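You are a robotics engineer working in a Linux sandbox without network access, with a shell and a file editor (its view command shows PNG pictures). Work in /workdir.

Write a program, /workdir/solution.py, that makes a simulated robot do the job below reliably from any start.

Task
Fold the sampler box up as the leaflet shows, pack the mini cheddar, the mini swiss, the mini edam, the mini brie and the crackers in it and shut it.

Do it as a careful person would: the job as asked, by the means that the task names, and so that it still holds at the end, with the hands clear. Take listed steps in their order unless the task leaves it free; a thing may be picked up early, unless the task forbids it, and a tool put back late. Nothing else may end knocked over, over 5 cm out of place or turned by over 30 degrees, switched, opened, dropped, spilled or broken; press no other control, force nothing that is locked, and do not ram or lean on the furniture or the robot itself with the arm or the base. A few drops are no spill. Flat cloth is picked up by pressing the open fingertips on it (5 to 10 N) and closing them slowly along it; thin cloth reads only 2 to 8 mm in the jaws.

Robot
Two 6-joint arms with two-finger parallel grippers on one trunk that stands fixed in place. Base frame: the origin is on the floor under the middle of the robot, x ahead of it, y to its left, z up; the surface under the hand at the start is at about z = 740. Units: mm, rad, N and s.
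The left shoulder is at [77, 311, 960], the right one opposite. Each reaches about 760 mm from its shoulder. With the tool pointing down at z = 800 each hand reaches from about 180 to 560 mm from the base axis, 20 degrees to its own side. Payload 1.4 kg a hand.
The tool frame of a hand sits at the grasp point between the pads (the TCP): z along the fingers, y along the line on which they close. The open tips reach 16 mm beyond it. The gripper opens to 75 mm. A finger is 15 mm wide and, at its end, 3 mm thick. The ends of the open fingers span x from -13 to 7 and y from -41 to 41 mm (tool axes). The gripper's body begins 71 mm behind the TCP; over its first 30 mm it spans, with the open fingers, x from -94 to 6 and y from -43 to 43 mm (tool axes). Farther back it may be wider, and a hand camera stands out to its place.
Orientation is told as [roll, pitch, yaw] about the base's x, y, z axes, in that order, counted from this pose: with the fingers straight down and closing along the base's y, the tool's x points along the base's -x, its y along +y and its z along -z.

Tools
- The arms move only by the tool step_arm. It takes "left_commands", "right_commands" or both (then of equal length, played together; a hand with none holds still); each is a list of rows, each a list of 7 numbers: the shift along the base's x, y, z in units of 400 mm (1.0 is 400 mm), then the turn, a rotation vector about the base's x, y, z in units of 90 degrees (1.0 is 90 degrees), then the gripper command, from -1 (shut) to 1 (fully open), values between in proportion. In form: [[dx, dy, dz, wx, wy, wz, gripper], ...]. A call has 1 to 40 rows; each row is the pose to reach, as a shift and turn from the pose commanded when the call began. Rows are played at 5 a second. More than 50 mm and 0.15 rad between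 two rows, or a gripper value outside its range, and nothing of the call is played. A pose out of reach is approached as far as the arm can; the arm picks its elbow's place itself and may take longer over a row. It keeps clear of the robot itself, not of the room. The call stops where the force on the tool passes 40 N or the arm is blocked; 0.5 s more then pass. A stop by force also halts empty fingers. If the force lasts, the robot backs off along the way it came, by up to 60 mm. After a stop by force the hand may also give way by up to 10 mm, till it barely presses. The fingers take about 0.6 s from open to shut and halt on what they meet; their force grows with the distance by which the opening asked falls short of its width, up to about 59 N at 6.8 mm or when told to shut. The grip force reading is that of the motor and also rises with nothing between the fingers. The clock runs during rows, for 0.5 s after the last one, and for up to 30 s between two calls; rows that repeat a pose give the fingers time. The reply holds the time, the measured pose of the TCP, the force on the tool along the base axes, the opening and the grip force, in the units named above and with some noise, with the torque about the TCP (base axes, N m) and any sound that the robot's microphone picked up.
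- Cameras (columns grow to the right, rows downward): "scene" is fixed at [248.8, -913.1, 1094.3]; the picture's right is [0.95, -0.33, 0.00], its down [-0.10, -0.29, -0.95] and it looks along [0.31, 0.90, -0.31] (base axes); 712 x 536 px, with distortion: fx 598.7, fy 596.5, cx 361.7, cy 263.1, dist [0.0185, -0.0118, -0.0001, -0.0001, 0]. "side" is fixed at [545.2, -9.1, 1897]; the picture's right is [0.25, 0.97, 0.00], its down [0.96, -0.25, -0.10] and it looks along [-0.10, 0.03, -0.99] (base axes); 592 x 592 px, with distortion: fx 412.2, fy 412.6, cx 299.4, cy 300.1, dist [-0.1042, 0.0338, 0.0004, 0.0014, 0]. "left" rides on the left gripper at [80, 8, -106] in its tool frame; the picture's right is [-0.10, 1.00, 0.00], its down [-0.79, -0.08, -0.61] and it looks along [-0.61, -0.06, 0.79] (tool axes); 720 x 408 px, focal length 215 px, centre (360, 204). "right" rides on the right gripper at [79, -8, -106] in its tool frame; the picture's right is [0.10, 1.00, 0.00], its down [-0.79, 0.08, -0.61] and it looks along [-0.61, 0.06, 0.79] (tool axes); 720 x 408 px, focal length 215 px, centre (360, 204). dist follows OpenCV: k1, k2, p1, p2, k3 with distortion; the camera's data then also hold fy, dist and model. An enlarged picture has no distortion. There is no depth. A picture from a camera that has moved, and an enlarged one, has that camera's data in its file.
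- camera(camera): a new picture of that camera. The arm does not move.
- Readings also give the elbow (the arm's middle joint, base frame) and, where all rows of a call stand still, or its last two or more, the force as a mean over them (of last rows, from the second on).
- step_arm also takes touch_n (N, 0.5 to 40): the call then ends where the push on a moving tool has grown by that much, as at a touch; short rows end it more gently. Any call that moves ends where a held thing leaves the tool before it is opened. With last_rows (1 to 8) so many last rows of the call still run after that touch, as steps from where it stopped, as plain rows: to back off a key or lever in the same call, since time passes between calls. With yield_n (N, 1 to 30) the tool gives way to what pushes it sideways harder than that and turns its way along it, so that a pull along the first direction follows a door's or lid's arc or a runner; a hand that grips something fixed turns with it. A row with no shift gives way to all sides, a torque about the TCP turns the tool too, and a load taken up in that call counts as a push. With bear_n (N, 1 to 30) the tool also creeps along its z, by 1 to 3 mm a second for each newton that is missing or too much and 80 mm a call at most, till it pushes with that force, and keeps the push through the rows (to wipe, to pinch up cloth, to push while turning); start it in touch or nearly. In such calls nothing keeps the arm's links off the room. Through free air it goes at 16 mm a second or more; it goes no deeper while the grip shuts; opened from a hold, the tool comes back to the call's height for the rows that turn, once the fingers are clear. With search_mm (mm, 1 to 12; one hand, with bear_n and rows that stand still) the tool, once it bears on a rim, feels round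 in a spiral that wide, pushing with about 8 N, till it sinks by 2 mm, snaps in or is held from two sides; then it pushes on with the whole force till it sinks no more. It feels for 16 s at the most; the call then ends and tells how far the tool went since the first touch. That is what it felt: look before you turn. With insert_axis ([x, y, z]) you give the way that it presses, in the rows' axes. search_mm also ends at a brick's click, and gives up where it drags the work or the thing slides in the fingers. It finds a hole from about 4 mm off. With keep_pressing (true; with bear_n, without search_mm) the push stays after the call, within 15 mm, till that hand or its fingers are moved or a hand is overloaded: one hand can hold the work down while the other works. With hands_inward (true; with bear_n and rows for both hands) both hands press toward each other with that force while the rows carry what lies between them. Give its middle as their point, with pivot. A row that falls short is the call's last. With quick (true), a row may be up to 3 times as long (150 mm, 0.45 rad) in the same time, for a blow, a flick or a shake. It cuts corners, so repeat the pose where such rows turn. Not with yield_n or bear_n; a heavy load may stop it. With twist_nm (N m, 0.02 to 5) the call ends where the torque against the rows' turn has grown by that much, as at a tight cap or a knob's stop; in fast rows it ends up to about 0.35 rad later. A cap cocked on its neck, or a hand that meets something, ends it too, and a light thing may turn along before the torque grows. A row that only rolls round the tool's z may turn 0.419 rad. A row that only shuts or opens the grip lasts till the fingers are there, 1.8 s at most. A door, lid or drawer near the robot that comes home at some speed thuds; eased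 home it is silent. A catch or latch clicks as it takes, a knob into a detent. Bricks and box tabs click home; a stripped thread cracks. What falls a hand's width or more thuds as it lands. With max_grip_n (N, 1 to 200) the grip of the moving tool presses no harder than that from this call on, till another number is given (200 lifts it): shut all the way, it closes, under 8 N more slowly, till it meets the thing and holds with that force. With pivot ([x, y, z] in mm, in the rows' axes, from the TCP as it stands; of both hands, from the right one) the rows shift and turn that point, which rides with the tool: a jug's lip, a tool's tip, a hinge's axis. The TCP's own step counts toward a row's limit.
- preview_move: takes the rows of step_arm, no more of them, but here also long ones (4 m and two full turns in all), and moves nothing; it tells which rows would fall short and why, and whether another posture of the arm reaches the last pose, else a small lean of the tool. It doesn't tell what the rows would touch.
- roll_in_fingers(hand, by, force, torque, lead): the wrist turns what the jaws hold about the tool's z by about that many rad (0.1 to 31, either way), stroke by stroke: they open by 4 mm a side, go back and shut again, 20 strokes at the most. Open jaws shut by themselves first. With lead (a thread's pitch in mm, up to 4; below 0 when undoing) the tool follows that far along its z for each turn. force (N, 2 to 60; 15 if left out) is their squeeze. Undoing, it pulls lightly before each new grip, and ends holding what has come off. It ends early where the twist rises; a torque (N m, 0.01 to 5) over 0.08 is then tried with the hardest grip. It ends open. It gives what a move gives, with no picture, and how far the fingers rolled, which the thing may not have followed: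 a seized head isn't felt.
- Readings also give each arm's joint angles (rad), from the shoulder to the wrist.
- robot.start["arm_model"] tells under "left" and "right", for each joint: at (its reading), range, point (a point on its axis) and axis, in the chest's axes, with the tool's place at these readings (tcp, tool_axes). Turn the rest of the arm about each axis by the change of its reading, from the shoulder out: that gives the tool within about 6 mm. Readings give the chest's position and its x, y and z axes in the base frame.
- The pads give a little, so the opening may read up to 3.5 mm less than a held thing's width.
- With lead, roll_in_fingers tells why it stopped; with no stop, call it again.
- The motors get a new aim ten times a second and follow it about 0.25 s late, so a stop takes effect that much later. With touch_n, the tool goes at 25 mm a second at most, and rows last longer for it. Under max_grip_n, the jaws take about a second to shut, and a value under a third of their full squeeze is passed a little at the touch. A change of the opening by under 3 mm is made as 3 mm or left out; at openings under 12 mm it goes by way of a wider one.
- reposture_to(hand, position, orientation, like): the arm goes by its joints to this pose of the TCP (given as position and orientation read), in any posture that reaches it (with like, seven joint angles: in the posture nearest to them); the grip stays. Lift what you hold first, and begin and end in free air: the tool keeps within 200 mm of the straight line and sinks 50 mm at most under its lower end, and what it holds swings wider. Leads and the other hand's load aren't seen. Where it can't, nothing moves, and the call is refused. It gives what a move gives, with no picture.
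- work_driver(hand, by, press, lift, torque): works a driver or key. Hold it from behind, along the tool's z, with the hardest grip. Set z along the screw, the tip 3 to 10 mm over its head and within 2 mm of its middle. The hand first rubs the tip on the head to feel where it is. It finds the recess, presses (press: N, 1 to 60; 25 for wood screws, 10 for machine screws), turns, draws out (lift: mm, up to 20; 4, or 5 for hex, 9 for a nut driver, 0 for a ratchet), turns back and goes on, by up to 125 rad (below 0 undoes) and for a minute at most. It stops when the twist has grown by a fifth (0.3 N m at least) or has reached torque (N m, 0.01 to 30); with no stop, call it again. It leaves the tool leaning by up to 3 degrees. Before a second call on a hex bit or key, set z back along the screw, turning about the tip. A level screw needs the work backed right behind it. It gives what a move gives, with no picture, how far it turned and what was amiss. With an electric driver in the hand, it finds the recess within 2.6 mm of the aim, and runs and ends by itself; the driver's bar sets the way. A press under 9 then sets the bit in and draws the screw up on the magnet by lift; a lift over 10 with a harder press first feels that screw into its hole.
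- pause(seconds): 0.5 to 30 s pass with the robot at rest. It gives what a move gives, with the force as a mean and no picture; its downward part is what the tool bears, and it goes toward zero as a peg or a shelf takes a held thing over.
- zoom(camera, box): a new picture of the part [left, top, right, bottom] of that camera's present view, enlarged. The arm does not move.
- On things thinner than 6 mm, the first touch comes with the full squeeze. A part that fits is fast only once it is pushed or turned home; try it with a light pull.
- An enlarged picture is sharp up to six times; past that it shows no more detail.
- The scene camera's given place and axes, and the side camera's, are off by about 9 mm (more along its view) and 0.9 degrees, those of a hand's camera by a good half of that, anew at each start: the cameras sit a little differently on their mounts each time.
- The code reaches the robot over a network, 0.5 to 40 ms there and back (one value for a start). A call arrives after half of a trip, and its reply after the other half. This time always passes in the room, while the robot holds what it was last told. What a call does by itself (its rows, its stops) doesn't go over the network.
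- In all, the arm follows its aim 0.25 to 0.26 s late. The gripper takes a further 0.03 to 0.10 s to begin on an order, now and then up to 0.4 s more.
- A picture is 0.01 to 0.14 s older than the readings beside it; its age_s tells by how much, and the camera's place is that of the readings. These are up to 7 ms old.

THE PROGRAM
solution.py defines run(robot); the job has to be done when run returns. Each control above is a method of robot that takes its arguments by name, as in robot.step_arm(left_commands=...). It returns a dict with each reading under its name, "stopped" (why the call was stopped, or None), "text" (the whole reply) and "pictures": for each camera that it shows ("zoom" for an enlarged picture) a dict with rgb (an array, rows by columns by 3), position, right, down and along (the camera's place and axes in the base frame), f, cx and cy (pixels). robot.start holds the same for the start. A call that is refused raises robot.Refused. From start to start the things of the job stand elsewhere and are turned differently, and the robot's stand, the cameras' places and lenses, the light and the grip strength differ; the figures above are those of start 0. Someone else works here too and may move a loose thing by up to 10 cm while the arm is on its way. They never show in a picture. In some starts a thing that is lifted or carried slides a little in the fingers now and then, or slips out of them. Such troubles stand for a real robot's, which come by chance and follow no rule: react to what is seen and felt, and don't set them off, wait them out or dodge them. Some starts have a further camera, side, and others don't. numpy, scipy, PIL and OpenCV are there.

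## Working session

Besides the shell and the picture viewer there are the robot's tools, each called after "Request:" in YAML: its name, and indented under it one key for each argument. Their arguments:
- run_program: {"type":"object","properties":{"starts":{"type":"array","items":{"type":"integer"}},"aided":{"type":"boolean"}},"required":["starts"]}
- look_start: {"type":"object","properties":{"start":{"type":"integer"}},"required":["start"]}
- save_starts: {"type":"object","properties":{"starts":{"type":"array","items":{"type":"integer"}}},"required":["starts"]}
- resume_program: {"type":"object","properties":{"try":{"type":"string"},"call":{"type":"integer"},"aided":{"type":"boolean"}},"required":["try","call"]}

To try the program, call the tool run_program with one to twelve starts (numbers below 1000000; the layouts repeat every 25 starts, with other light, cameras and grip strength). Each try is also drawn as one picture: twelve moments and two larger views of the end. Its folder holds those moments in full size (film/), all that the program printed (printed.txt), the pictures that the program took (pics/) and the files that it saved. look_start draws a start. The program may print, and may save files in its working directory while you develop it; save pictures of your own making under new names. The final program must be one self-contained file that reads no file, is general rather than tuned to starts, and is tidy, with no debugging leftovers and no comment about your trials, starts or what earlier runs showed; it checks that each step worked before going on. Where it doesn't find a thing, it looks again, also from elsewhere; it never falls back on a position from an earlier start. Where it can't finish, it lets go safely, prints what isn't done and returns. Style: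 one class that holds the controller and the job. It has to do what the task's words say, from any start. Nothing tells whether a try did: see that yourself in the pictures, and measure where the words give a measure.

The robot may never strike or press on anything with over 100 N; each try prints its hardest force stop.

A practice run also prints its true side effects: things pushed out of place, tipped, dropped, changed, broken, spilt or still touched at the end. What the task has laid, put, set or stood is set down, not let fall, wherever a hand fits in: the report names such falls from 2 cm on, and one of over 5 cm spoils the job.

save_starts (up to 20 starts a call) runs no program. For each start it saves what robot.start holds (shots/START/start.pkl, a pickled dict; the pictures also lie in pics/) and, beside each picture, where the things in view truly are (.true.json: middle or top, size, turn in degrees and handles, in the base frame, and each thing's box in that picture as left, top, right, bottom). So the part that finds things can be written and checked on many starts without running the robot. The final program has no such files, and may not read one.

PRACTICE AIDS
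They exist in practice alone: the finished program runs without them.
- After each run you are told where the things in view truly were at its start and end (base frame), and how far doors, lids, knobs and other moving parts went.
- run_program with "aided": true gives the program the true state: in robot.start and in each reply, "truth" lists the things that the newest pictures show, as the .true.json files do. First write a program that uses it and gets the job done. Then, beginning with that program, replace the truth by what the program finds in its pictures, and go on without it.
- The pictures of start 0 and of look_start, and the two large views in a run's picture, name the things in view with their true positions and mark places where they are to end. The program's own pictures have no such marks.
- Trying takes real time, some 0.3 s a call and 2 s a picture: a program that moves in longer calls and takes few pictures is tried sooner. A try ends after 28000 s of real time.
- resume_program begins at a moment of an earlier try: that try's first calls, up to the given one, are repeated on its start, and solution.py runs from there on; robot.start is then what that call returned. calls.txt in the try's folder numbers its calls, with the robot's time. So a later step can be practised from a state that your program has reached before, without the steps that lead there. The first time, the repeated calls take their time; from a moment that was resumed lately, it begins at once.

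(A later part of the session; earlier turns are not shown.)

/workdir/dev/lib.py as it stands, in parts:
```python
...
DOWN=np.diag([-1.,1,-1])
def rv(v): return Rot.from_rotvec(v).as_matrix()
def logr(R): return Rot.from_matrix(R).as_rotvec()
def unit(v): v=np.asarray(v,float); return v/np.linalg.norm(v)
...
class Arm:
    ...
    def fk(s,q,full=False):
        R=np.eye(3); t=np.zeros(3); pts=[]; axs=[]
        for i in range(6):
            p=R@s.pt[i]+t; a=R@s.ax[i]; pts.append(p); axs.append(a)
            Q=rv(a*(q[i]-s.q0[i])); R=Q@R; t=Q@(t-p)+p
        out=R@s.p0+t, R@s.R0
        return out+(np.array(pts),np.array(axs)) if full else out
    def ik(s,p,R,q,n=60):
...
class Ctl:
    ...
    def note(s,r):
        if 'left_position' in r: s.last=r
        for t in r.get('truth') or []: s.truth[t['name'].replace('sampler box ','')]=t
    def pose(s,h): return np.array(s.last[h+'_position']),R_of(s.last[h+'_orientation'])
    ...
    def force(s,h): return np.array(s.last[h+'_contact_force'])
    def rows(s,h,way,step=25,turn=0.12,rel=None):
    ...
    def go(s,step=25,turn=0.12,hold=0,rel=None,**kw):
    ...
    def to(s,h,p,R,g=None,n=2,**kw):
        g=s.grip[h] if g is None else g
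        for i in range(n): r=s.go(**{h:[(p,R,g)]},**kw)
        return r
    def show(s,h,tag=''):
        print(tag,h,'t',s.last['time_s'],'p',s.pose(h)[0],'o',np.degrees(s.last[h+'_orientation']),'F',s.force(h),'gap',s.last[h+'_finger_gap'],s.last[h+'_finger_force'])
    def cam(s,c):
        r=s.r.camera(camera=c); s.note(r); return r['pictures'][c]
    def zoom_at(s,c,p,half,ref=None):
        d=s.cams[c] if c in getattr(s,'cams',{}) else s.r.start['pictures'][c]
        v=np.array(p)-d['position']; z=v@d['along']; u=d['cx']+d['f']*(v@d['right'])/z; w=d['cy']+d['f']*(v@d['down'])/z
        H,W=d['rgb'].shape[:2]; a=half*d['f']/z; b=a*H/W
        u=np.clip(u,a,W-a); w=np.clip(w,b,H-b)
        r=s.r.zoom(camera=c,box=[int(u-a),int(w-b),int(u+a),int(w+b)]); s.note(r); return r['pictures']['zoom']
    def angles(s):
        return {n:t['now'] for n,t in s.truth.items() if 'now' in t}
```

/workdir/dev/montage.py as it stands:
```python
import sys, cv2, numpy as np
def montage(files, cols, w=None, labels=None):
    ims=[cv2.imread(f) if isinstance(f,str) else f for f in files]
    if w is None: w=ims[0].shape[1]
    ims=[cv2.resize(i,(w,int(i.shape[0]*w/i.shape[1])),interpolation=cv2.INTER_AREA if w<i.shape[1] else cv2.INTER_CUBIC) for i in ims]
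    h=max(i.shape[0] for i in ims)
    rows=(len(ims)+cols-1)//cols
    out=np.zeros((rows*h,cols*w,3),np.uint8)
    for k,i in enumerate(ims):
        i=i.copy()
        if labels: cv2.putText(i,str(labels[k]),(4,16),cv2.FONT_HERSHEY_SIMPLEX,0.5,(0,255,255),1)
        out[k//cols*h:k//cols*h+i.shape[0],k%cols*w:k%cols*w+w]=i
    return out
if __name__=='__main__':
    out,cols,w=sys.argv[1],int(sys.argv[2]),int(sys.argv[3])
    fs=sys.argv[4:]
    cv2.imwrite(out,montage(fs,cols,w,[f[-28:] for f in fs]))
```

Request:
run_program:
  starts: [11]
  aided: true

```text
start 11: the program ran to its end; ended at 29 s after 28 calls; force stops 0; side effects: none; picture: runs/004_start11/film.png
truly, at the start (base frame, mm): sampler box middle [418.0, 6.0, 741.0], turned -168.0 degrees; mini cheddar middle [612.0, 175.0, 751.0], turned -37.0 degrees; sampler box inside top [418.0, 4.0, 743.0], turned -168.0 degrees; mini swiss middle [495.0, -439.0, 751.0], turned -144.0 degrees; mini edam middle [639.0, 376.0, 751.0], turned 49.0 degrees; mini brie middle [384.0, 341.0, 751.0], turned 163.0 degrees; crackers middle [702.0, -331.0, 751.0], turned 104.0 degrees; sampler box right front ear middle [270.0, 104.0, 741.0], turned to -0.0 degrees (shut 90.0, open 0.0); sampler box wall top middle [384.0, 160.0, 741.0], turned to -0.0 degrees (shut 90.0, open 0.0); sampler box front wall middle [390.0, 131.0, 741.0], turned to -0.0 degrees (shut 90.0, open 0.0); sampler box inner wall middle [378.0, 189.0, 741.0], turned to 0.0 degrees (shut 90.0, open 0.0); sampler box right side middle [298.0, -21.0, 741.0], turned to 0.0 degrees (shut 90.0, open 0.0); sampler box left front ear middle [511.0, 157.0, 741.0], turned to -0.0 degrees (shut 90.0, open 0.0); sampler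 box left side middle [538.0, 32.0, 741.0], turned to 0.0 degrees (shut 90.0, open 0.0); sampler box right lid wing middle [362.0, -268.0, 741.0], turned to 0.0 degrees (shut 90.0, open 0.0); sampler box right back ear middle [325.0, -145.0, 741.0], turned to 0.0 degrees (shut 90.0, open 0.0)
truly, at the end (base frame, mm): sampler box middle [418.0, 6.0, 741.0], turned -168.0 degrees; mini cheddar middle [612.0, 175.0, 751.0], turned -37.0 degrees; sampler box inside top [418.0, 4.0, 743.0], turned -168.0 degrees; mini swiss middle [495.0, -439.0, 751.0], turned -144.0 degrees; mini edam middle [639.0, 376.0, 751.0], turned 49.0 degrees; mini brie middle [384.0, 341.0, 751.0], turned 163.0 degrees; crackers middle [702.0, -331.0, 751.0], turned 104.0 degrees; sampler box inner wall middle [378.0, 189.0, 741.0], turned to 0.0 degrees (shut 90.0, open 0.0); sampler box wall top middle [384.0, 160.0, 741.0], turned to -0.0 degrees (shut 90.0, open 0.0); sampler box right lid wing middle [362.0, -268.0, 741.0], turned to 0.0 degrees (shut 90.0, open 0.0); sampler box front wall middle [390.0, 131.0, 741.0], turned to -0.0 degrees (shut 90.0, open 0.0); sampler box lid flap middle [497.0, -356.0, 741.0], turned to 0.0 degrees (shut 90.0, open 0.0); sampler box left front ear middle [511.0, 157.0, 741.0], turned to -0.0 degrees (shut 90.0, open 0.0); sampler box right front ear middle [270.0, 104.0, 741.0], turned to -0.0 degrees (shut 90.0, open 0.0); sampler box lid middle [472.0, -240.0, 741.0], turned to 0.0 degrees (shut 90.0, open 0.0); sampler box right back ear middle [325.0, -145.0, 741.0], turned to 0.0 degrees (shut 90.0, open 0.0)
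truly, parts that move: sampler box right front ear turns from 90 (shut) to 0 (open) degrees: -0 at the start, -0 to -0 on the way, -0 at the end; sampler box wall top turns from 90 (shut) to 0 (open) degrees: -0 at the start, -0 to -0 on the way, -0 at the end; sampler box front wall turns from 90 (shut) to 0 (open) degrees: -0 at the start, -0 to -0 on the way, -0 at the end; sampler box inner wall turns from 90 (shut) to 0 (open) degrees: 0 at the start, 0 to 0 on the way, 0 at the end; sampler box right side turns from 90 (shut) to 0 (open) degrees: 0 at the start, 0 to 0 on the way, 0 at the end; sampler box left front ear turns from 90 (shut) to 0 (open) degrees: -0 at the start, -0 to -0 on the way, -0 at the end; sampler box left side turns from 90 (shut) to 0 (open) degrees: 0 at the start, 0 to 0 on the way, 0 at the end; sampler box right lid wing turns from 90 (shut) to 0 (open) degrees: 0 at the start, 0 to 0 on the way, 0 at the end
.1 0.  0. ] real 12.3
down left t 17.8 p [351.7 486.3 796.9] o [  2.9  -1.1 -35.8] F [-0.6 -0.1  0.6] gap 0.0 44.9
    fk err [-0.2 -0.6 -0.4] [-0.1  0.1 -0. ] real 12.9
down left t 18.9 p [353.5 487.1 793.3] o [  3.1  -1.3 -35.8] F [0.4 0.1 1.2] gap 0.0 44.6
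    fk err [-0.  -0.4 -0.1] [ 0.1  0.1 -0. ] real 14.0
down left t 20.1 p [354.8 487.5 789.5] o [  3.3  -1.4 -35.8] F [ 0.  -1.   1.7] gap 0.0 44.3
    fk err [-0.2 -0.3 -0.4] [ 0.   0.1 -0. ] real 14.8
down left t 21.2 p [354.7 487.6 784.2] o [  3.3  -1.4 -35.8] F [ 0.6 -0.2  1.3] gap 0.0 44.5
    fk err [ 0.3 -0.2 -0.1] [ 0.1 -0.  -0. ] real 15.5
down left t 22.3 p [354.9 487.6 780.3] o [  3.4  -1.4 -35.8] F [ 0.7 -0.3  0.6] gap 0.0 44.4
    fk err [ 0.3 -0.1 -0.2] [ 0. -0. -0.] real 16.1
down left t 23.4 p [355.2 488.4 774.6] o [  3.3  -1.4 -35.8] F [0.6 0.1 0.1] gap 0.0 44.8
    fk err [-0.6 -0.4 -0.5] [ 0.   0.1 -0. ] real 16.8
down left t 24.5 p [354.6 487.9 769.7] o [  3.3  -1.4 -35.8] F [ 0.  -1.1  1.4] gap 0.0 44.8
    fk err [ 0.  -0.2 -0.3] [-0.1 -0.  -0. ] real 18.8
down left t 25.6 p [355.2 488.  764.4] o [  3.3  -1.4 -35.8] F [0.  0.9 1.6] gap 0.0 44.4
    fk err [0.4 0.1 0.3] [-0.  -0.1  0.1] real 19.4
down left t 26.8 p [354.6 487.9 758.1] o [  3.3  -1.4 -35.8] F [0.  0.2 1.3] gap 0.0 44.4
    fk err [ 0.1 -0.2 -0.3] [-0.1  0.1 -0. ] real 20.1
down left t 27.9 p [354.7 488.  756.3] o [  3.3  -1.4 -35.8] F [-0.1 -0.3  6.1] gap 0.0 44.7
    fk err [-0.3 -0.1 -0.4] [ 0.   0.1 -0. ] real 20.8
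down left t 29.0 p [354.8 487.8 755.9] o [  3.3  -1.4 -35.8] F [-0.5 -0.8  7.9] gap 0.0 45.1
    fk err [ 0.   0.3 -0. ] [ 0.1  0.  -0. ] real 21.6
time_s: 29.0
left_position: [354.8, 487.8, 755.9]
left_orientation: [0.058, -0.024, -0.625]
left_contact_force: [-0.5, -0.8, 7.9]
left_mean force: [-0.06, -0.5, 6.5]
left_torque: [-0.02, 0.09, 0.0]
left_finger_gap: 0.0
left_finger_force: 45.1
left_joint angles: [-0.454, 0.623, 0.0, 1.969, 0.487, 1.578, -1.079]
left_elbow: [216.8, 375.9, 1174.2]
right_position: [268.8, -455.6, 996.9]
right_orientation: [0.004, 0.01, -0.01]
right_contact_force: [-0.1, 0.4, -0.3]
right_mean force: [0.04, -0.19, -0.1]
right_torque: [0.01, 0.04, 0.03]
right_finger_gap: 75.1
right_finger_force: 0.1
right_joint angles: [-0.552, 0.105, 0.0, 1.649, 1.398, 1.574, -0.541]
right_elbow: [101.1, -325.0, 1223.0]
left joints allow a turn about the tool's z of: [0.873, -3.316]
chest position: [-0.0, -0.2, 959.9]
chest axes: [[1.0, 0.0, 0.0001], [0.0, 1.0, 0.0001], [-0.0001, -0.0001, 1.0]]
```

```bash
cd /workdir; head -28 runs/004_start11/printed.txt | grep -v "fk err"; cd runs/004_start11/pics; python3 ../../../dev/montage.py ../../../dev/m.png 3 620 $(ls *zoom.png) $(ls *left.png | tail -1)
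```

```text
/workdir/runs/004_start11
mv left t 3.8 p [332.9 474.3 801.9] o [0.  0.7 1.3] F [-1.7 -1.2  0.2] gap 75.1 0.0
mv left t 4.5 p [341.1 480.7 800. ] o [ 0.3  0.1 -0.6] F [-2.  -2.1  0.7] gap 75.1 0.2
mv left t 5.2 p [341.3 480.9 799.9] o [ 0.1 -0.1 -0.5] F [-2.5 -1.7  0.7] gap 75.1 0.1
zoom left t 5.2 p [341.3 480.9 799.9] o [ 0.1 -0.1 -0.5] F [-2.5 -1.7  0.7] gap 75.1 0.1
mv left t 7.3 p [346.1 485.2 801.8] o [-0.3 -1.3 48.8] F [-0.4 -0.8  0.1] gap 75.1 0.1
mv left t 8.1 p [344.7 481.7 800.3] o [-0.2 -0.8 52.3] F [1.7 0.4 0.5] gap 75.1 0.0
mv left t 8.8 p [342.9 480.4 799.8] o [-0.1 -0.4 52.7] F [0.5 0.7 0.7] gap 75.1 0.2
zoom left t 8.8 p [342.9 480.4 799.8] o [-0.1 -0.4 52.7] F [0.5 0.7 0.7] gap 75.1 0.2
mv left t 11.9 p [326.2 474.9 789.5] o [ -1.6   2.1 -31. ] F [ 2.2  1.1 -1.3] gap 0.0 44.6
mv left t 12.6 p [334.3 479.1 796.6] o [ -0.1   1.  -35.4] F [ 0.5  0.7 -1.7] gap 0.0 44.9
mv left t 13.3 p [341.  481.3 799.8] o [  0.6   0.3 -35.8] F [-0.8  0.6 -0.6] gap 0.0 44.3
zoom left t 13.3 p [341.  481.3 799.8] o [  0.6   0.3 -35.8] F [-0.8  0.6 -0.6] gap 0.0 44.3
cam left t 13.3 p [341.  481.3 799.8] o [  0.6   0.3 -35.8] F [-0.8  0.6 -0.6] gap 0.0 44.3
down left t 14.5 p [342.1 481.3 799.8] o [  0.7   0.1 -35.8] F [ 0.6 -0.4 -1.8] gap 0.0 44.6
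```

View /workdir/dev/m.png

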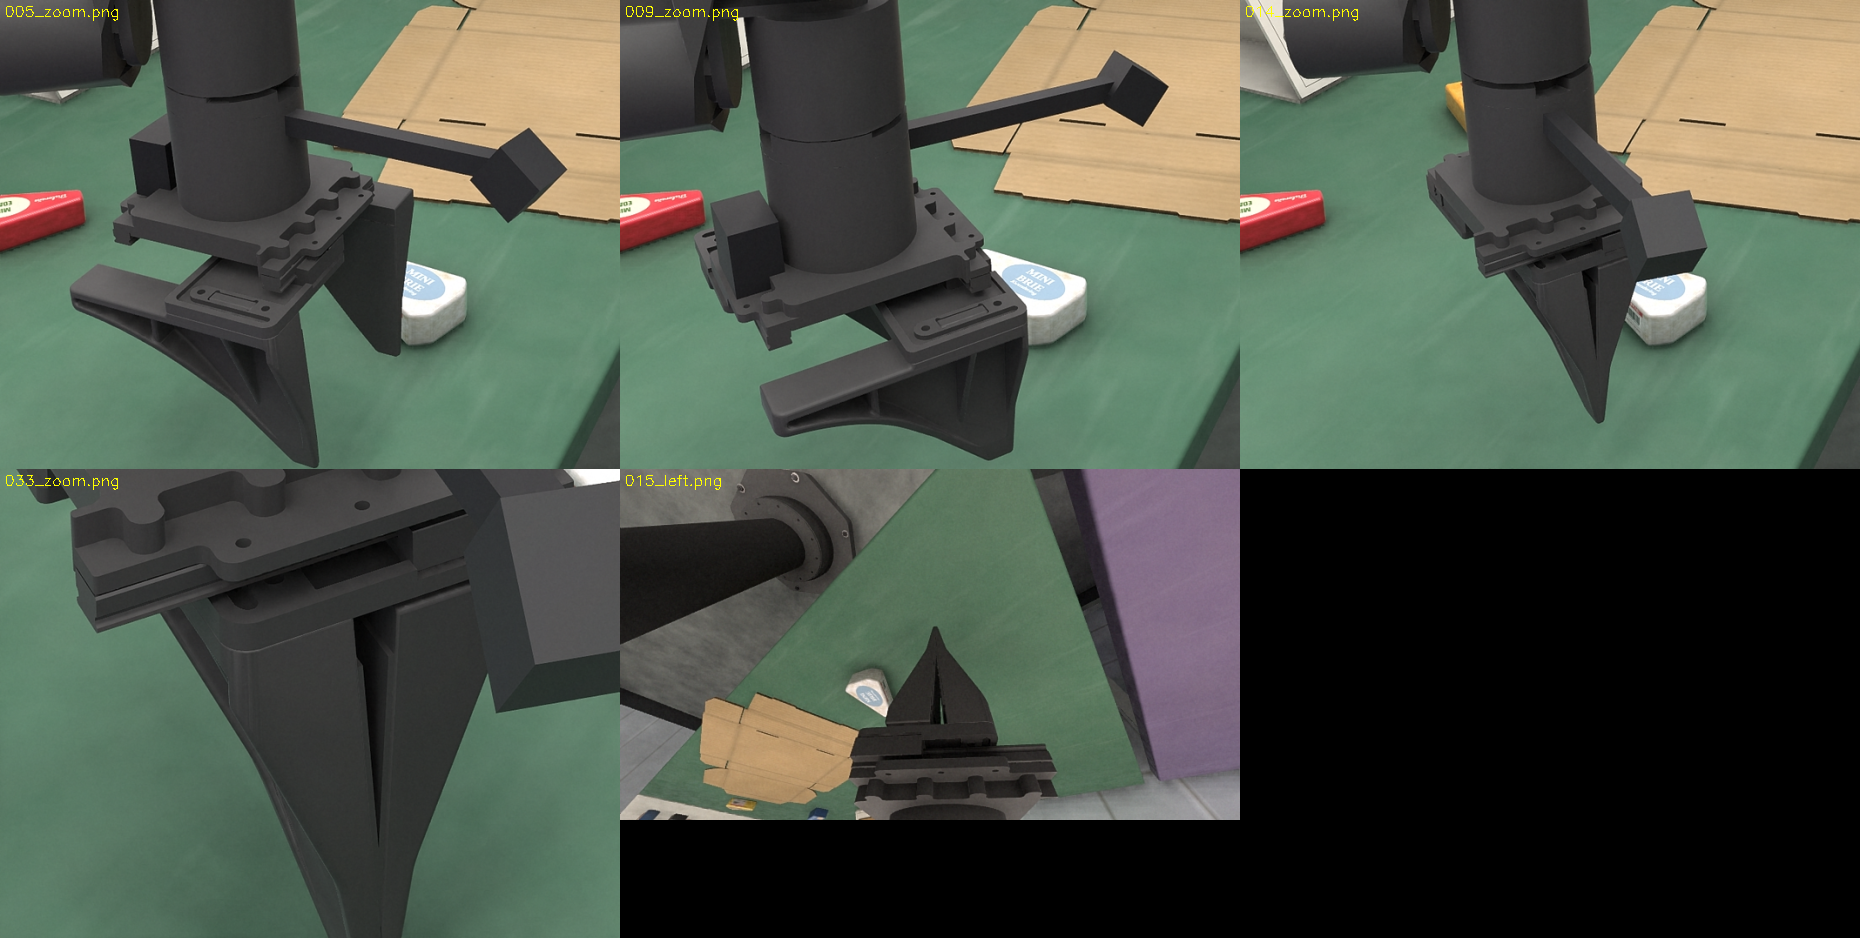

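```bash
cd /workdir; cat >> dev/lib.py <<'E'
class Box:
    def __init__(s,c,yaw):
        s.o=np.array([c[0],c[1],740.]); s.R=rv([0,0,np.radians(yaw)])
    def p(s,x,y,z=0): return s.o+s.R@np.array([x,y,z],float)
    def d(s,x,y,z=0): return s.R@np.array([x,y,z],float)
    def inv(s,p): return s.R.T@(np.array(p)-s.o)
def frame(z,x):
    z=unit(z); x=unit(np.array(x)-z*(np.array(x)@z)); return np.array([x,np.cross(z,x),z]).T
TIP=np.array([-2,0,16.])
def tcp(tip,R,off=TIP): return np.array(tip)-R@off
E
cat > solution.py <<'E'
import sys,os,time
sys.path.insert(0,'/workdir/dev')
from lib import *
def run(robot):
    c=Ctl(robot); T=c.truth['sampler box']; B=Box(T['centre'],T['yaw'])
    def look(tag,h='left'):
        c.zoom_at('scene',B.p(130,-40,30),110)
        p,R=c.pose(h)
        print(tag,'tip',B.inv(p+R@TIP),'F',B.R.T@c.force(h),{k:v for k,v in c.angles().items() if abs(v)>0.5},c.truth['sampler box']['centre'],c.truth['sampler box']['yaw'])
    Rr=frame(B.d(0,-0.3,-1),B.d(1,1,0))
    Rl=frame(B.d(-0.5,0,-1),B.d(0,-1,0))
    c.go(right=[(tcp(B.p(-20,60,100),Rr),Rr,-1)],left=[(tcp(B.p(165,-40,100),Rl),Rl,-1)])
    c.to('right',tcp(B.p(-20,60,20),Rr),Rr)
    c.to('left',tcp(B.p(165,-40,20),Rl),Rl,n=3)
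    p,R=c.pose('right'); c.go(right=[(p-[0,0,45],R)],touch_n=6); c.show('right'); print(c.last['text'][:200])
    p,R=c.pose('left'); c.go(left=[(p-[0,0,45],R)],touch_n=2); c.show('left')
    look('touch')
    p,R=c.pose('left'); c.go(left=[(p+B.d(-30,0,0),R)],touch_n=5); look('edge')
    p,R=c.pose('left'); c.go(left=[(p+B.d(-3,0,0),R)]); look('edge')
    for d in [(-1,4),(-1,4),(-2,5),(-4,5),(-10,0),(-10,0),(-10,10),(-15,5),(20,0),(20,0)]:
        p,R=c.pose('left'); c.go(left=[(p+B.d(d[0],0,d[1]),R)],step=4); look(str(d))
E
```

```text
(no output)
```

Request:
run_program:
  starts: [11]
  aided: true

```text
start 11: the program ran to its end; ended at 27 s after 33 calls; force stops 0; side effects: sampler is still touched; picture: runs/005_start11/film.png
truly, at the start (base frame, mm): sampler box middle [418.0, 6.0, 741.0], turned -168.0 degrees; mini cheddar middle [612.0, 175.0, 751.0], turned -37.0 degrees; sampler box inside top [418.0, 4.0, 743.0], turned -168.0 degrees; mini swiss middle [495.0, -439.0, 751.0], turned -144.0 degrees; mini edam middle [639.0, 376.0, 751.0], turned 49.0 degrees; mini brie middle [384.0, 341.0, 751.0], turned 163.0 degrees; crackers middle [702.0, -331.0, 751.0], turned 104.0 degrees; sampler box right front ear middle [270.0, 104.0, 741.0], turned to -0.0 degrees (shut 90.0, open 0.0); sampler box wall top middle [384.0, 160.0, 741.0], turned to -0.0 degrees (shut 90.0, open 0.0); sampler box front wall middle [390.0, 131.0, 741.0], turned to -0.0 degrees (shut 90.0, open 0.0); sampler box inner wall middle [378.0, 189.0, 741.0], turned to 0.0 degrees (shut 90.0, open 0.0); sampler box right side middle [298.0, -21.0, 741.0], turned to 0.0 degrees (shut 90.0, open 0.0); sampler box left front ear middle [511.0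, 157.0, 741.0], turned to -0.0 degrees (shut 90.0, open 0.0); sampler box left side middle [538.0, 32.0, 741.0], turned to 0.0 degrees (shut 90.0, open 0.0); sampler box right lid wing middle [362.0, -268.0, 741.0], turned to 0.0 degrees (shut 90.0, open 0.0); sampler box right back ear middle [325.0, -145.0, 741.0], turned to 0.0 degrees (shut 90.0, open 0.0)
truly, at the end (base frame, mm): sampler box middle [422.0, 6.0, 742.0], turned -168.0 degrees; mini cheddar middle [612.0, 175.0, 751.0], turned -37.0 degrees; sampler box inside top [422.0, 5.0, 743.0], turned -168.0 degrees; mini swiss middle [495.0, -439.0, 751.0], turned -144.0 degrees; mini edam middle [639.0, 376.0, 751.0], turned 49.0 degrees; mini brie middle [384.0, 341.0, 751.0], turned 163.0 degrees; crackers middle [702.0, -331.0, 751.0], turned 104.0 degrees; sampler box right side middle [301.0, -19.0, 741.0], turned to -0.0 degrees (shut 90.0, open 0.0); sampler box back wall middle [448.0, -119.0, 742.0], turned to -0.0 degrees (shut 90.0, open 0.0); sampler box right front ear middle [276.0, 106.0, 742.0], turned to 0.0 degrees (shut 90.0, open 0.0); sampler box left side middle [543.0, 31.0, 742.0], turned to 0.0 degrees (shut 90.0, open 0.0); sampler box left back ear middle [568.0, -94.0, 742.0], turned to 0.0 degrees (shut 90.0, open 0.0); sampler box right back ear middle [327.0, -144.0, 742.0], turned to 0.0 degrees (shut 90.0, open 0.0); sampler box front wall middle [396.0, 132.0, 742.0], turned to 0.0 degrees (shut 90.0, open 0.0); sampler box wall top middle [390.0, 161.0, 742.0], turned to -0.0 degrees (shut 90.0, open 0.0); sampler box lid middle [473.0, -240.0, 741.0], turned to 0.0 degrees (shut 90.0, open 0.0)
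truly, parts that move: sampler box right front ear turns from 90 (shut) to 0 (open) degrees: -0 at the start, -0 to -0 on the way, 0 at the end; sampler box wall top turns from 90 (shut) to 0 (open) degrees: -0 at the start, -0 to -0 on the way, -0 at the end; sampler box front wall turns from 90 (shut) to 0 (open) degrees: -0 at the start, -0 to -0 on the way, 0 at the end; sampler box inner wall turns from 90 (shut) to 0 (open) degrees: 0 at the start, 0 to 0 on the way, -0 at the end; sampler box right side turns from 90 (shut) to 0 (open) degrees: 0 at the start, 0 to 0 on the way, -0 at the end; sampler box left front ear turns from 90 (shut) to 0 (open) degrees: -0 at the start, -0 to -0 on the way, -0 at the end; sampler box left side turns from 90 (shut) to 0 (open) degrees: 0 at the start, 0 to 0 on the way, 0 at the end; sampler box right lid wing turns from 90 (shut) to 0 (open) degrees: 0 at the start, 0 to 0 on the way, 0 at the end
STOP stopped in row 2 (right hand): the force on the tool changed by as much as was asked; the commanded pose now lies on the row's line, as far along as the tool got
 right t 11.3 p [454.3 -51.2 760.1] o [ 12.  -12.5  55. ] F [0.5 0.1 4.1] gap 0.0 45.4
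time_s: 11.3
left_position: [242.3, 8.7, 773.0]
left_orientation: [0.468, -0.014, -1.36]
left_contact_force: [1.1, -0.7, 0.3]
left_torque: [0.02, -0.02, -0.04]
left_finger_gap: 0.0
left_finger_force: 
STOP stopped in row 2 (left hand): the force on the tool changed by as much as was asked; the commanded pose now lies on the row's line, as far along as the tool got
 left t 13.2 p [243.9   4.8 759.4] o [ 27.   -1.7 -77.8] F [-0.2  0.5  2.2] gap 0.0 45.6
touch tip [163.3 -32.6   5.2] F [ 0.1 -0.5  2.2] {} [418.0, 6.0, 741.0] -168.0
STOP stopped in row 2 (left hand): the force on the tool changed by as much as was asked; the commanded pose now lies on the row's line, as far along as the tool got
edge tip [158.9 -34.    5.7] F [1.  0.9 2.2] {} [422.0, 6.0, 742.0] -168.0
edge tip [157.5 -34.7   5.4] F [ 1.1 -1.1  1.6] {} [422.0, 6.0, 742.0] -168.0
(-1, 4) tip [157.1 -34.9   5.7] F [0.2 0.1 1.5] {} [422.0, 6.0, 742.0] -168.0
(-1, 4) tip [156.8 -34.8   6.1] F [ 1.4 -0.1 -1.1] {} [422.0, 6.0, 742.0] -168.0
(-2, 5) tip [156.7 -37.5   7.2] F [-0.   0.8 -2. ] {} [422.0, 6.0, 742.0] -168.0
(-4, 5) tip [152.7 -39.   10.9] F [ 0.7  1.4 -1.9] {} [422.0, 6.0, 742.0] -168.0
(-10, 0) tip [143.5 -42.1  11.8] F [ 1.4 -0.8 -1.4] {} [422.0, 6.0, 742.0] -168.0
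(-10, 0) tip [133.  -43.5  13.5] F [ 1.1 -0.5 -1.8] {} [422.0, 6.0, 742.0] -168.0
(-10, 10) tip [122.  -41.1  20.1] F [ 0.9  0.6 -1.5] {} [422.0, 6.0, 742.0] -168.0
(-15, 5) tip [106.2 -40.8  26.2] F [ 0.1 -0.4 -1.6] {} [422.0, 6.0, 742.0] -168.0
(20, 0) tip [119.7 -35.   29.8] F [-0.9  1.8 -1.6] {} [422.0, 6.0, 742.0] -168.0
(20, 0) tip [139.9 -32.7  30. ] F [-0.8  2.8 -2. ] {} [422.0, 6.0, 742.0] -168.0
```

```bash
cd /workdir/runs/005_start11/pics; python3 ../../../dev/montage.py ../../../dev/m.png 3 600 $(ls *zoom.png | head -6)
```

```text
(no output)
```

View /workdir/dev/m.png

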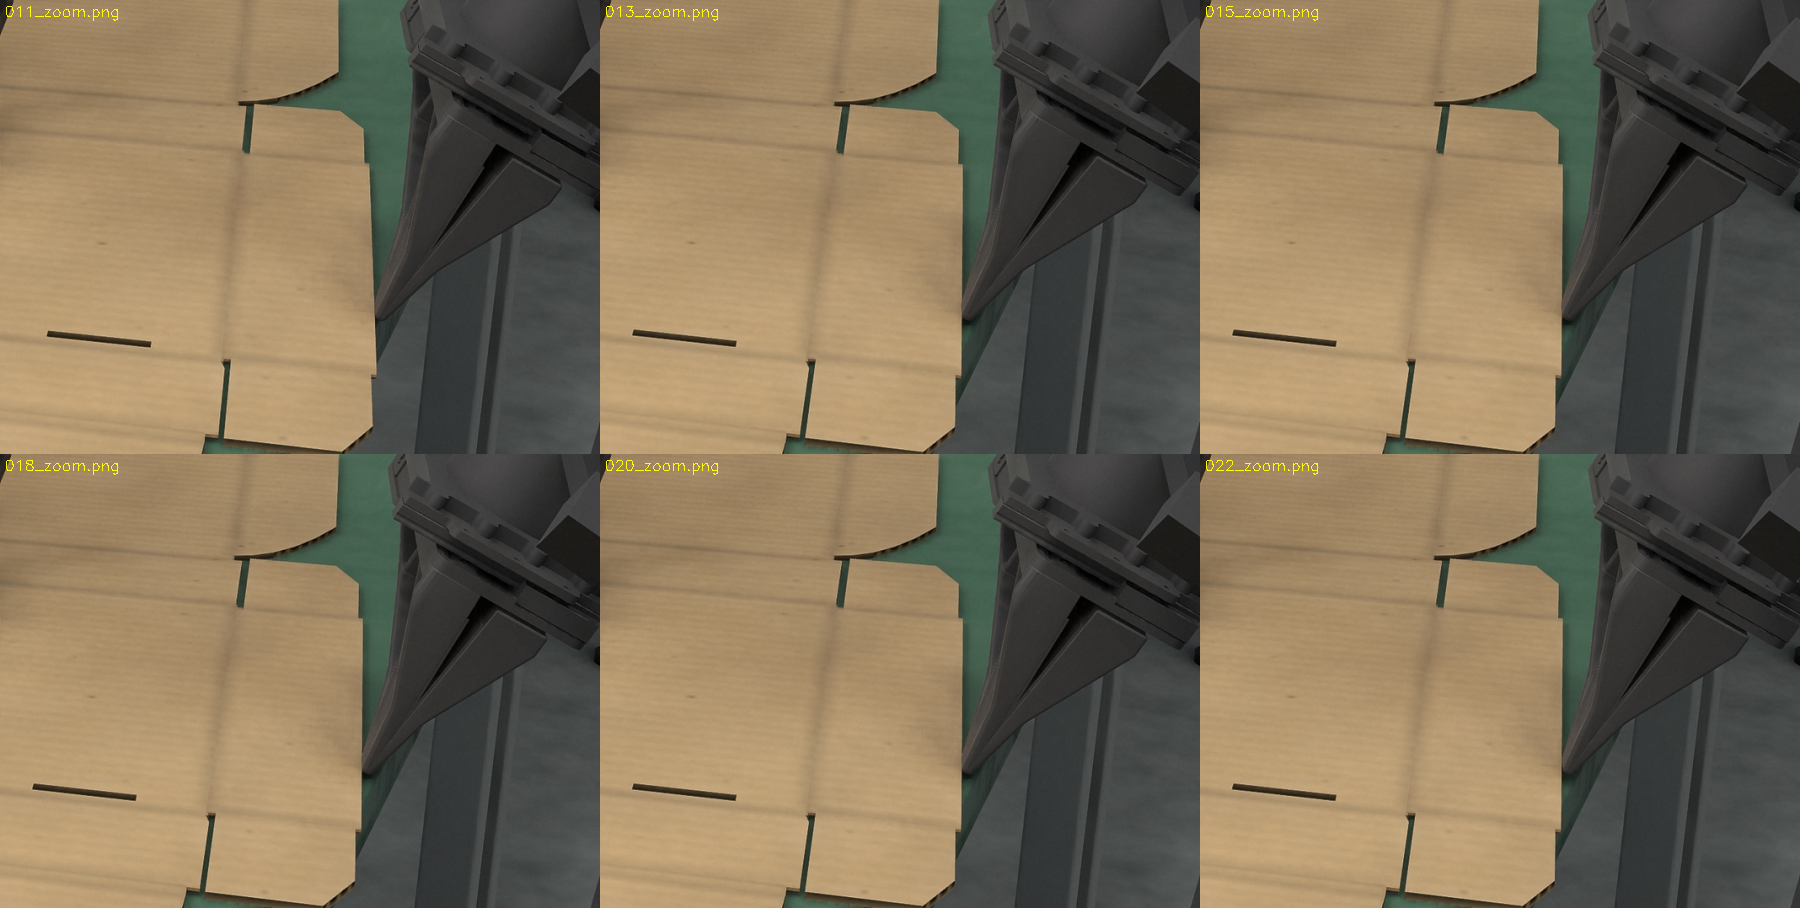

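```bash
cd /workdir; cat > solution.py <<'E'
import sys,os,time
sys.path.insert(0,'/workdir/dev')
from lib import *
def run(robot):
    c=Ctl(robot); T=c.truth['sampler box']; B=Box(T['centre'],T['yaw'])
    def look(tag,h='left'):
        c.zoom_at('scene',B.p(130,-40,30),90)
        p,R=c.pose(h)
        print(tag,'tip',B.inv(p+R@TIP),'F',B.R.T@c.force(h),{k:v for k,v in c.angles().items() if abs(v)>0.5},c.truth['sampler box']['centre'],c.truth['sampler box']['yaw'])
    Rr=frame(B.d(0,-0.3,-1),B.d(1,1,0))
    Rl=frame(B.d(-0.5,0,-1),B.d(0,-1,0))
    c.go(right=[(tcp(B.p(-20,40,100),Rr),Rr,-1)],left=[(tcp(B.p(168,-20,100),Rl),Rl,-1)])
    c.to('right',tcp(B.p(-20,40,20),Rr),Rr)
    c.to('left',tcp(B.p(168,-20,20),Rl),Rl,n=3)
    p,R=c.pose('right'); c.go(right=[(p-[0,0,35],R)],step=8,hold=2); c.show('right')
    p,R=c.pose('left'); c.go(left=[(p-[0,0,18],R)],step=5); c.show('left')
    look('touch')
    for d in [(-12,0),(-8,0),(-5,0),(0,6),(0,6),(0,5),(-2,5),(-4,5),(-10,0),(-10,0),(-10,10),(-15,5),(20,0),(20,0)]:
        p,R=c.pose('left'); c.go(left=[(p+B.d(d[0],0,d[1]),R)],step=4); look(str(d))
E
```

```text
(no output)
```

Request:
run_program:
  starts: [11]
  aided: true

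```text
start 11: the program ran to its end; ended at 29 s after 37 calls; force stops 0; side effects: sampler is still touched; picture: runs/006_start11/film.png
truly, at the start (base frame, mm): sampler box middle [418.0, 6.0, 741.0], turned -168.0 degrees; mini cheddar middle [612.0, 175.0, 751.0], turned -37.0 degrees; sampler box inside top [418.0, 4.0, 743.0], turned -168.0 degrees; mini swiss middle [495.0, -439.0, 751.0], turned -144.0 degrees; mini edam middle [639.0, 376.0, 751.0], turned 49.0 degrees; mini brie middle [384.0, 341.0, 751.0], turned 163.0 degrees; crackers middle [702.0, -331.0, 751.0], turned 104.0 degrees; sampler box right front ear middle [270.0, 104.0, 741.0], turned to -0.0 degrees (shut 90.0, open 0.0); sampler box wall top middle [384.0, 160.0, 741.0], turned to -0.0 degrees (shut 90.0, open 0.0); sampler box front wall middle [390.0, 131.0, 741.0], turned to -0.0 degrees (shut 90.0, open 0.0); sampler box inner wall middle [378.0, 189.0, 741.0], turned to 0.0 degrees (shut 90.0, open 0.0); sampler box right side middle [298.0, -21.0, 741.0], turned to 0.0 degrees (shut 90.0, open 0.0); sampler box left front ear middle [511.0, 157.0, 741.0], turned to -0.0 degrees (shut 90.0, open 0.0); sampler box left side middle [538.0, 32.0, 741.0], turned to 0.0 degrees (shut 90.0, open 0.0); sampler box right lid wing middle [362.0, -268.0, 741.0], turned to 0.0 degrees (shut 90.0, open 0.0); sampler box right back ear middle [325.0, -145.0, 741.0], turned to 0.0 degrees (shut 90.0, open 0.0)
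truly, at the end (base frame, mm): sampler box middle [424.0, 10.0, 741.0], turned -169.0 degrees; mini cheddar middle [612.0, 175.0, 751.0], turned -37.0 degrees; sampler box inside top [424.0, 8.0, 743.0], turned -169.0 degrees; mini swiss middle [495.0, -439.0, 751.0], turned -144.0 degrees; mini edam middle [639.0, 376.0, 751.0], turned 49.0 degrees; mini brie middle [384.0, 341.0, 751.0], turned 163.0 degrees; crackers middle [702.0, -331.0, 751.0], turned 104.0 degrees; sampler box right side middle [303.0, -13.0, 741.0], turned to 0.0 degrees (shut 90.0, open 0.0); sampler box back wall middle [448.0, -116.0, 741.0], turned to 0.0 degrees (shut 90.0, open 0.0); sampler box right front ear middle [279.0, 112.0, 742.0], turned to 0.0 degrees (shut 90.0, open 0.0); sampler box left side middle [545.0, 33.0, 742.0], turned to 0.0 degrees (shut 90.0, open 0.0); sampler box left back ear middle [569.0, -93.0, 742.0], turned to 0.0 degrees (shut 90.0, open 0.0); sampler box right back ear middle [327.0, -139.0, 742.0], turned to 0.0 degrees (shut 90.0, open 0.0); sampler box front wall middle [400.0, 136.0, 742.0], turned to 0.0 degrees (shut 90.0, open 0.0); sampler box wall top middle [394.0, 165.0, 742.0], turned to 0.0 degrees (shut 90.0, open 0.0); sampler box left front ear middle [521.0, 158.0, 742.0], turned to 0.0 degrees (shut 90.0, open 0.0)
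truly, parts that move: sampler box right front ear turns from 90 (shut) to 0 (open) degrees: -0 at the start, -0 to -0 on the way, 0 at the end; sampler box wall top turns from 90 (shut) to 0 (open) degrees: -0 at the start, -0 to -0 on the way, 0 at the end; sampler box front wall turns from 90 (shut) to 0 (open) degrees: -0 at the start, -0 to -0 on the way, 0 at the end; sampler box inner wall turns from 90 (shut) to 0 (open) degrees: 0 at the start, 0 to 0 on the way, 0 at the end; sampler box right side turns from 90 (shut) to 0 (open) degrees: 0 at the start, 0 to 0 on the way, 0 at the end; sampler box left front ear turns from 90 (shut) to 0 (open) degrees: -0 at the start, -0 to -0 on the way, 0 at the end; sampler box left side turns from 90 (shut) to 0 (open) degrees: 0 at the start, 0 to 0 on the way, 0 at the end; sampler box right lid wing turns from 90 (shut) to 0 (open) degrees: 0 at the start, 0 to 0 on the way, 0 at the end
 right t 11.5 p [447.8 -33.4 758.9] o [ 12.2 -12.1  54.9] F [-3.4 -2.9 10.5] gap 0.0 45.0
 left t 12.8 p [243.2 -11.1 760. ] o [ 26.9  -0.7 -78.3] F [-0.4 -0.6  1.4] gap 0.0 44.8
touch tip [167.3 -17.4   5.8] F [0.5 0.5 1.4] {} [418.0, 6.0, 741.0] -168.0
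(-12, 0) tip [161.6 -18.3   4.1] F [ 2.  -0.5  1.1] {} [418.0, 6.0, 741.0] -168.0
(-8, 0) tip [160.6 -18.9   3.8] F [ 5.2 -0.8  5.8] {} [418.0, 6.0, 741.0] -168.0
(-5, 0) tip [159.8 -19.    3.7] F [ 8.3 -0.6  9.2] {} [418.0, 6.0, 741.0] -168.0
(0, 6) tip [159.8 -18.9   4. ] F [6.7 1.5 7.2] {} [418.0, 6.0, 741.0] -168.0
(0, 6) tip [159.7 -19.    4.5] F [6.3 1.1 4. ] {} [418.0, 6.0, 741.0] -168.0
(0, 5) tip [158.4 -20.    4.7] F [4.6 1.  0.5] {} [419.0, 7.0, 741.0] -168.0
(-2, 5) tip [154.8 -26.3   5.4] F [ 3.7  0.3 -0.7] {} [422.0, 8.0, 741.0] -169.0
(-4, 5) tip [142.2 -30.8  11.3] F [-1.6  1.1 -1.6] {} [424.0, 10.0, 741.0] -169.0
(-10, 0) tip [132.9 -33.9  12.2] F [ 0.6 -0.  -2.2] {} [424.0, 10.0, 741.0] -169.0
(-10, 0) tip [121.9 -34.3  13.7] F [ 0.2  0.5 -0.8] {} [424.0, 10.0, 741.0] -169.0
(-10, 10) tip [111.4 -29.9  18.6] F [ 0.1 -0.2 -1.7] {} [424.0, 10.0, 741.0] -169.0
(-15, 5) tip [ 96.  -31.3  23.6] F [ 1.1 -0.1 -1.6] {} [424.0, 10.0, 741.0] -169.0
(20, 0) tip [108.4 -24.8  28.7] F [-1.   1.1 -0.8] {} [424.0, 10.0, 741.0] -169.0
(20, 0) tip [129.2 -20.1  29.2] F [-1.   1.6 -1. ] {} [424.0, 10.0, 741.0] -169.0
```

```bash
cd /workdir
cat > dev/jc.py <<'E'
from lib import *
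import pickle
H=('left','right')
class JC(Ctl):
    def __init__(s,robot):
        super().__init__(robot)
        s.A={h:Arm(robot.start['arm_model'][h],np.array(robot.start['chest position'])) for h in H}
        s.cmd={h:s.A[h].ik(*s.pose(h),s.q(h))[0] for h in H}
        s.log=[]
    def qm(s,h): return s.A[h].ik(*s.pose(h),s.q(h))[0]
    def play(s,plans,hold=0,**kw):
        n=max(len(v) for v in plans.values())+hold
        for a in range(0,n,40):
            args={}
            for h,v in plans.items():
                p0,R0=s.A[h].fk(s.cmd[h]); rows=[]
                for k in range(a,min(n,a+40)):
                    q,g=v[min(k,len(v)-1)]; p,R=s.A[h].fk(q)
                    rows.append([*map(float,(p-p0)/400),*map(float,logr(R@R0.T)/(np.pi/2)),float(g)])
                args[h+'_commands']=rows; s.cmd[h]=np.array(q); s.grip[h]=g
            r=s.r.step_arm(**args,**kw); s.note(r)
            s.log.append(dict(cmd=dict(s.cmd),**{k:v for k,v in r.items() if k not in('pictures','truth')}))
            if r['stopped']: print('STOP',r['stopped']); break
        return r
    def line(s,h,q1,g=None,step=30,turn=0.12):
        q0=s.cmd[h]; g=s.grip[h] if g is None else g
        P=[s.A[h].fk(q0+(q1-q0)*t) for t in np.linspace(0,1,9)]
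        n=int(np.ceil(max(1e-6,8*max(np.linalg.norm(a[0]-b[0]) for a,b in zip(P,P[1:]))/step,8*max(np.linalg.norm(logr(a[1]@b[1].T)) for a,b in zip(P,P[1:]))/turn)))
        return [(q0+(q1-q0)*k/n,g) for k in range(1,n+1)]
E
cat > solution.py <<'E'
import sys,os,time
sys.path.insert(0,'/workdir/dev')
from jc import *
def run(robot):
    c=JC(robot); T=c.truth['sampler box']; B=Box(T['centre'],T['yaw']); rng=np.random.default_rng(1)
    pics=[]
    for h,o,sg in (('left','right',1),('right','left',-1)):
        qp=c.A[o].ik(np.array([300,-sg*480,980.]),DOWN,c.cmd[o])[0]
        c.play({o:c.line(o,qp)})
        for k in range(14):
            while True:
                p=np.array([T['centre'][0]+rng.uniform(-110,80),T['centre'][1]+sg*rng.uniform(-20,160),rng.uniform(810,880)])
                R=rv(np.r_[rng.uniform(-.4,.4,2),0])@rv([0,0,rng.uniform(-1.5,1.5)-sg*.5])@DOWN
                q,e=c.A[h].ik(p,R,c.cmd[h])
                if e<0.5 and abs(q[3])<1.4 and q[2]>0.6: break
            c.play({h:c.line(h,q)},hold=1)
            pics.append((h,len(c.log)-1,c.cam(h)))
            for j in range(3):
                c.play({h:c.line(h,q+rng.normal(0,0.035,6),step=8)},hold=1)
            pics.append((h,len(c.log)-1,c.cam(h)))
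    pickle.dump(dict(log=c.log,pics=pics,start=robot.start,truth=c.truth),open('data.pkl','wb'))
    print('done')
E
```

```text
(no output)
```

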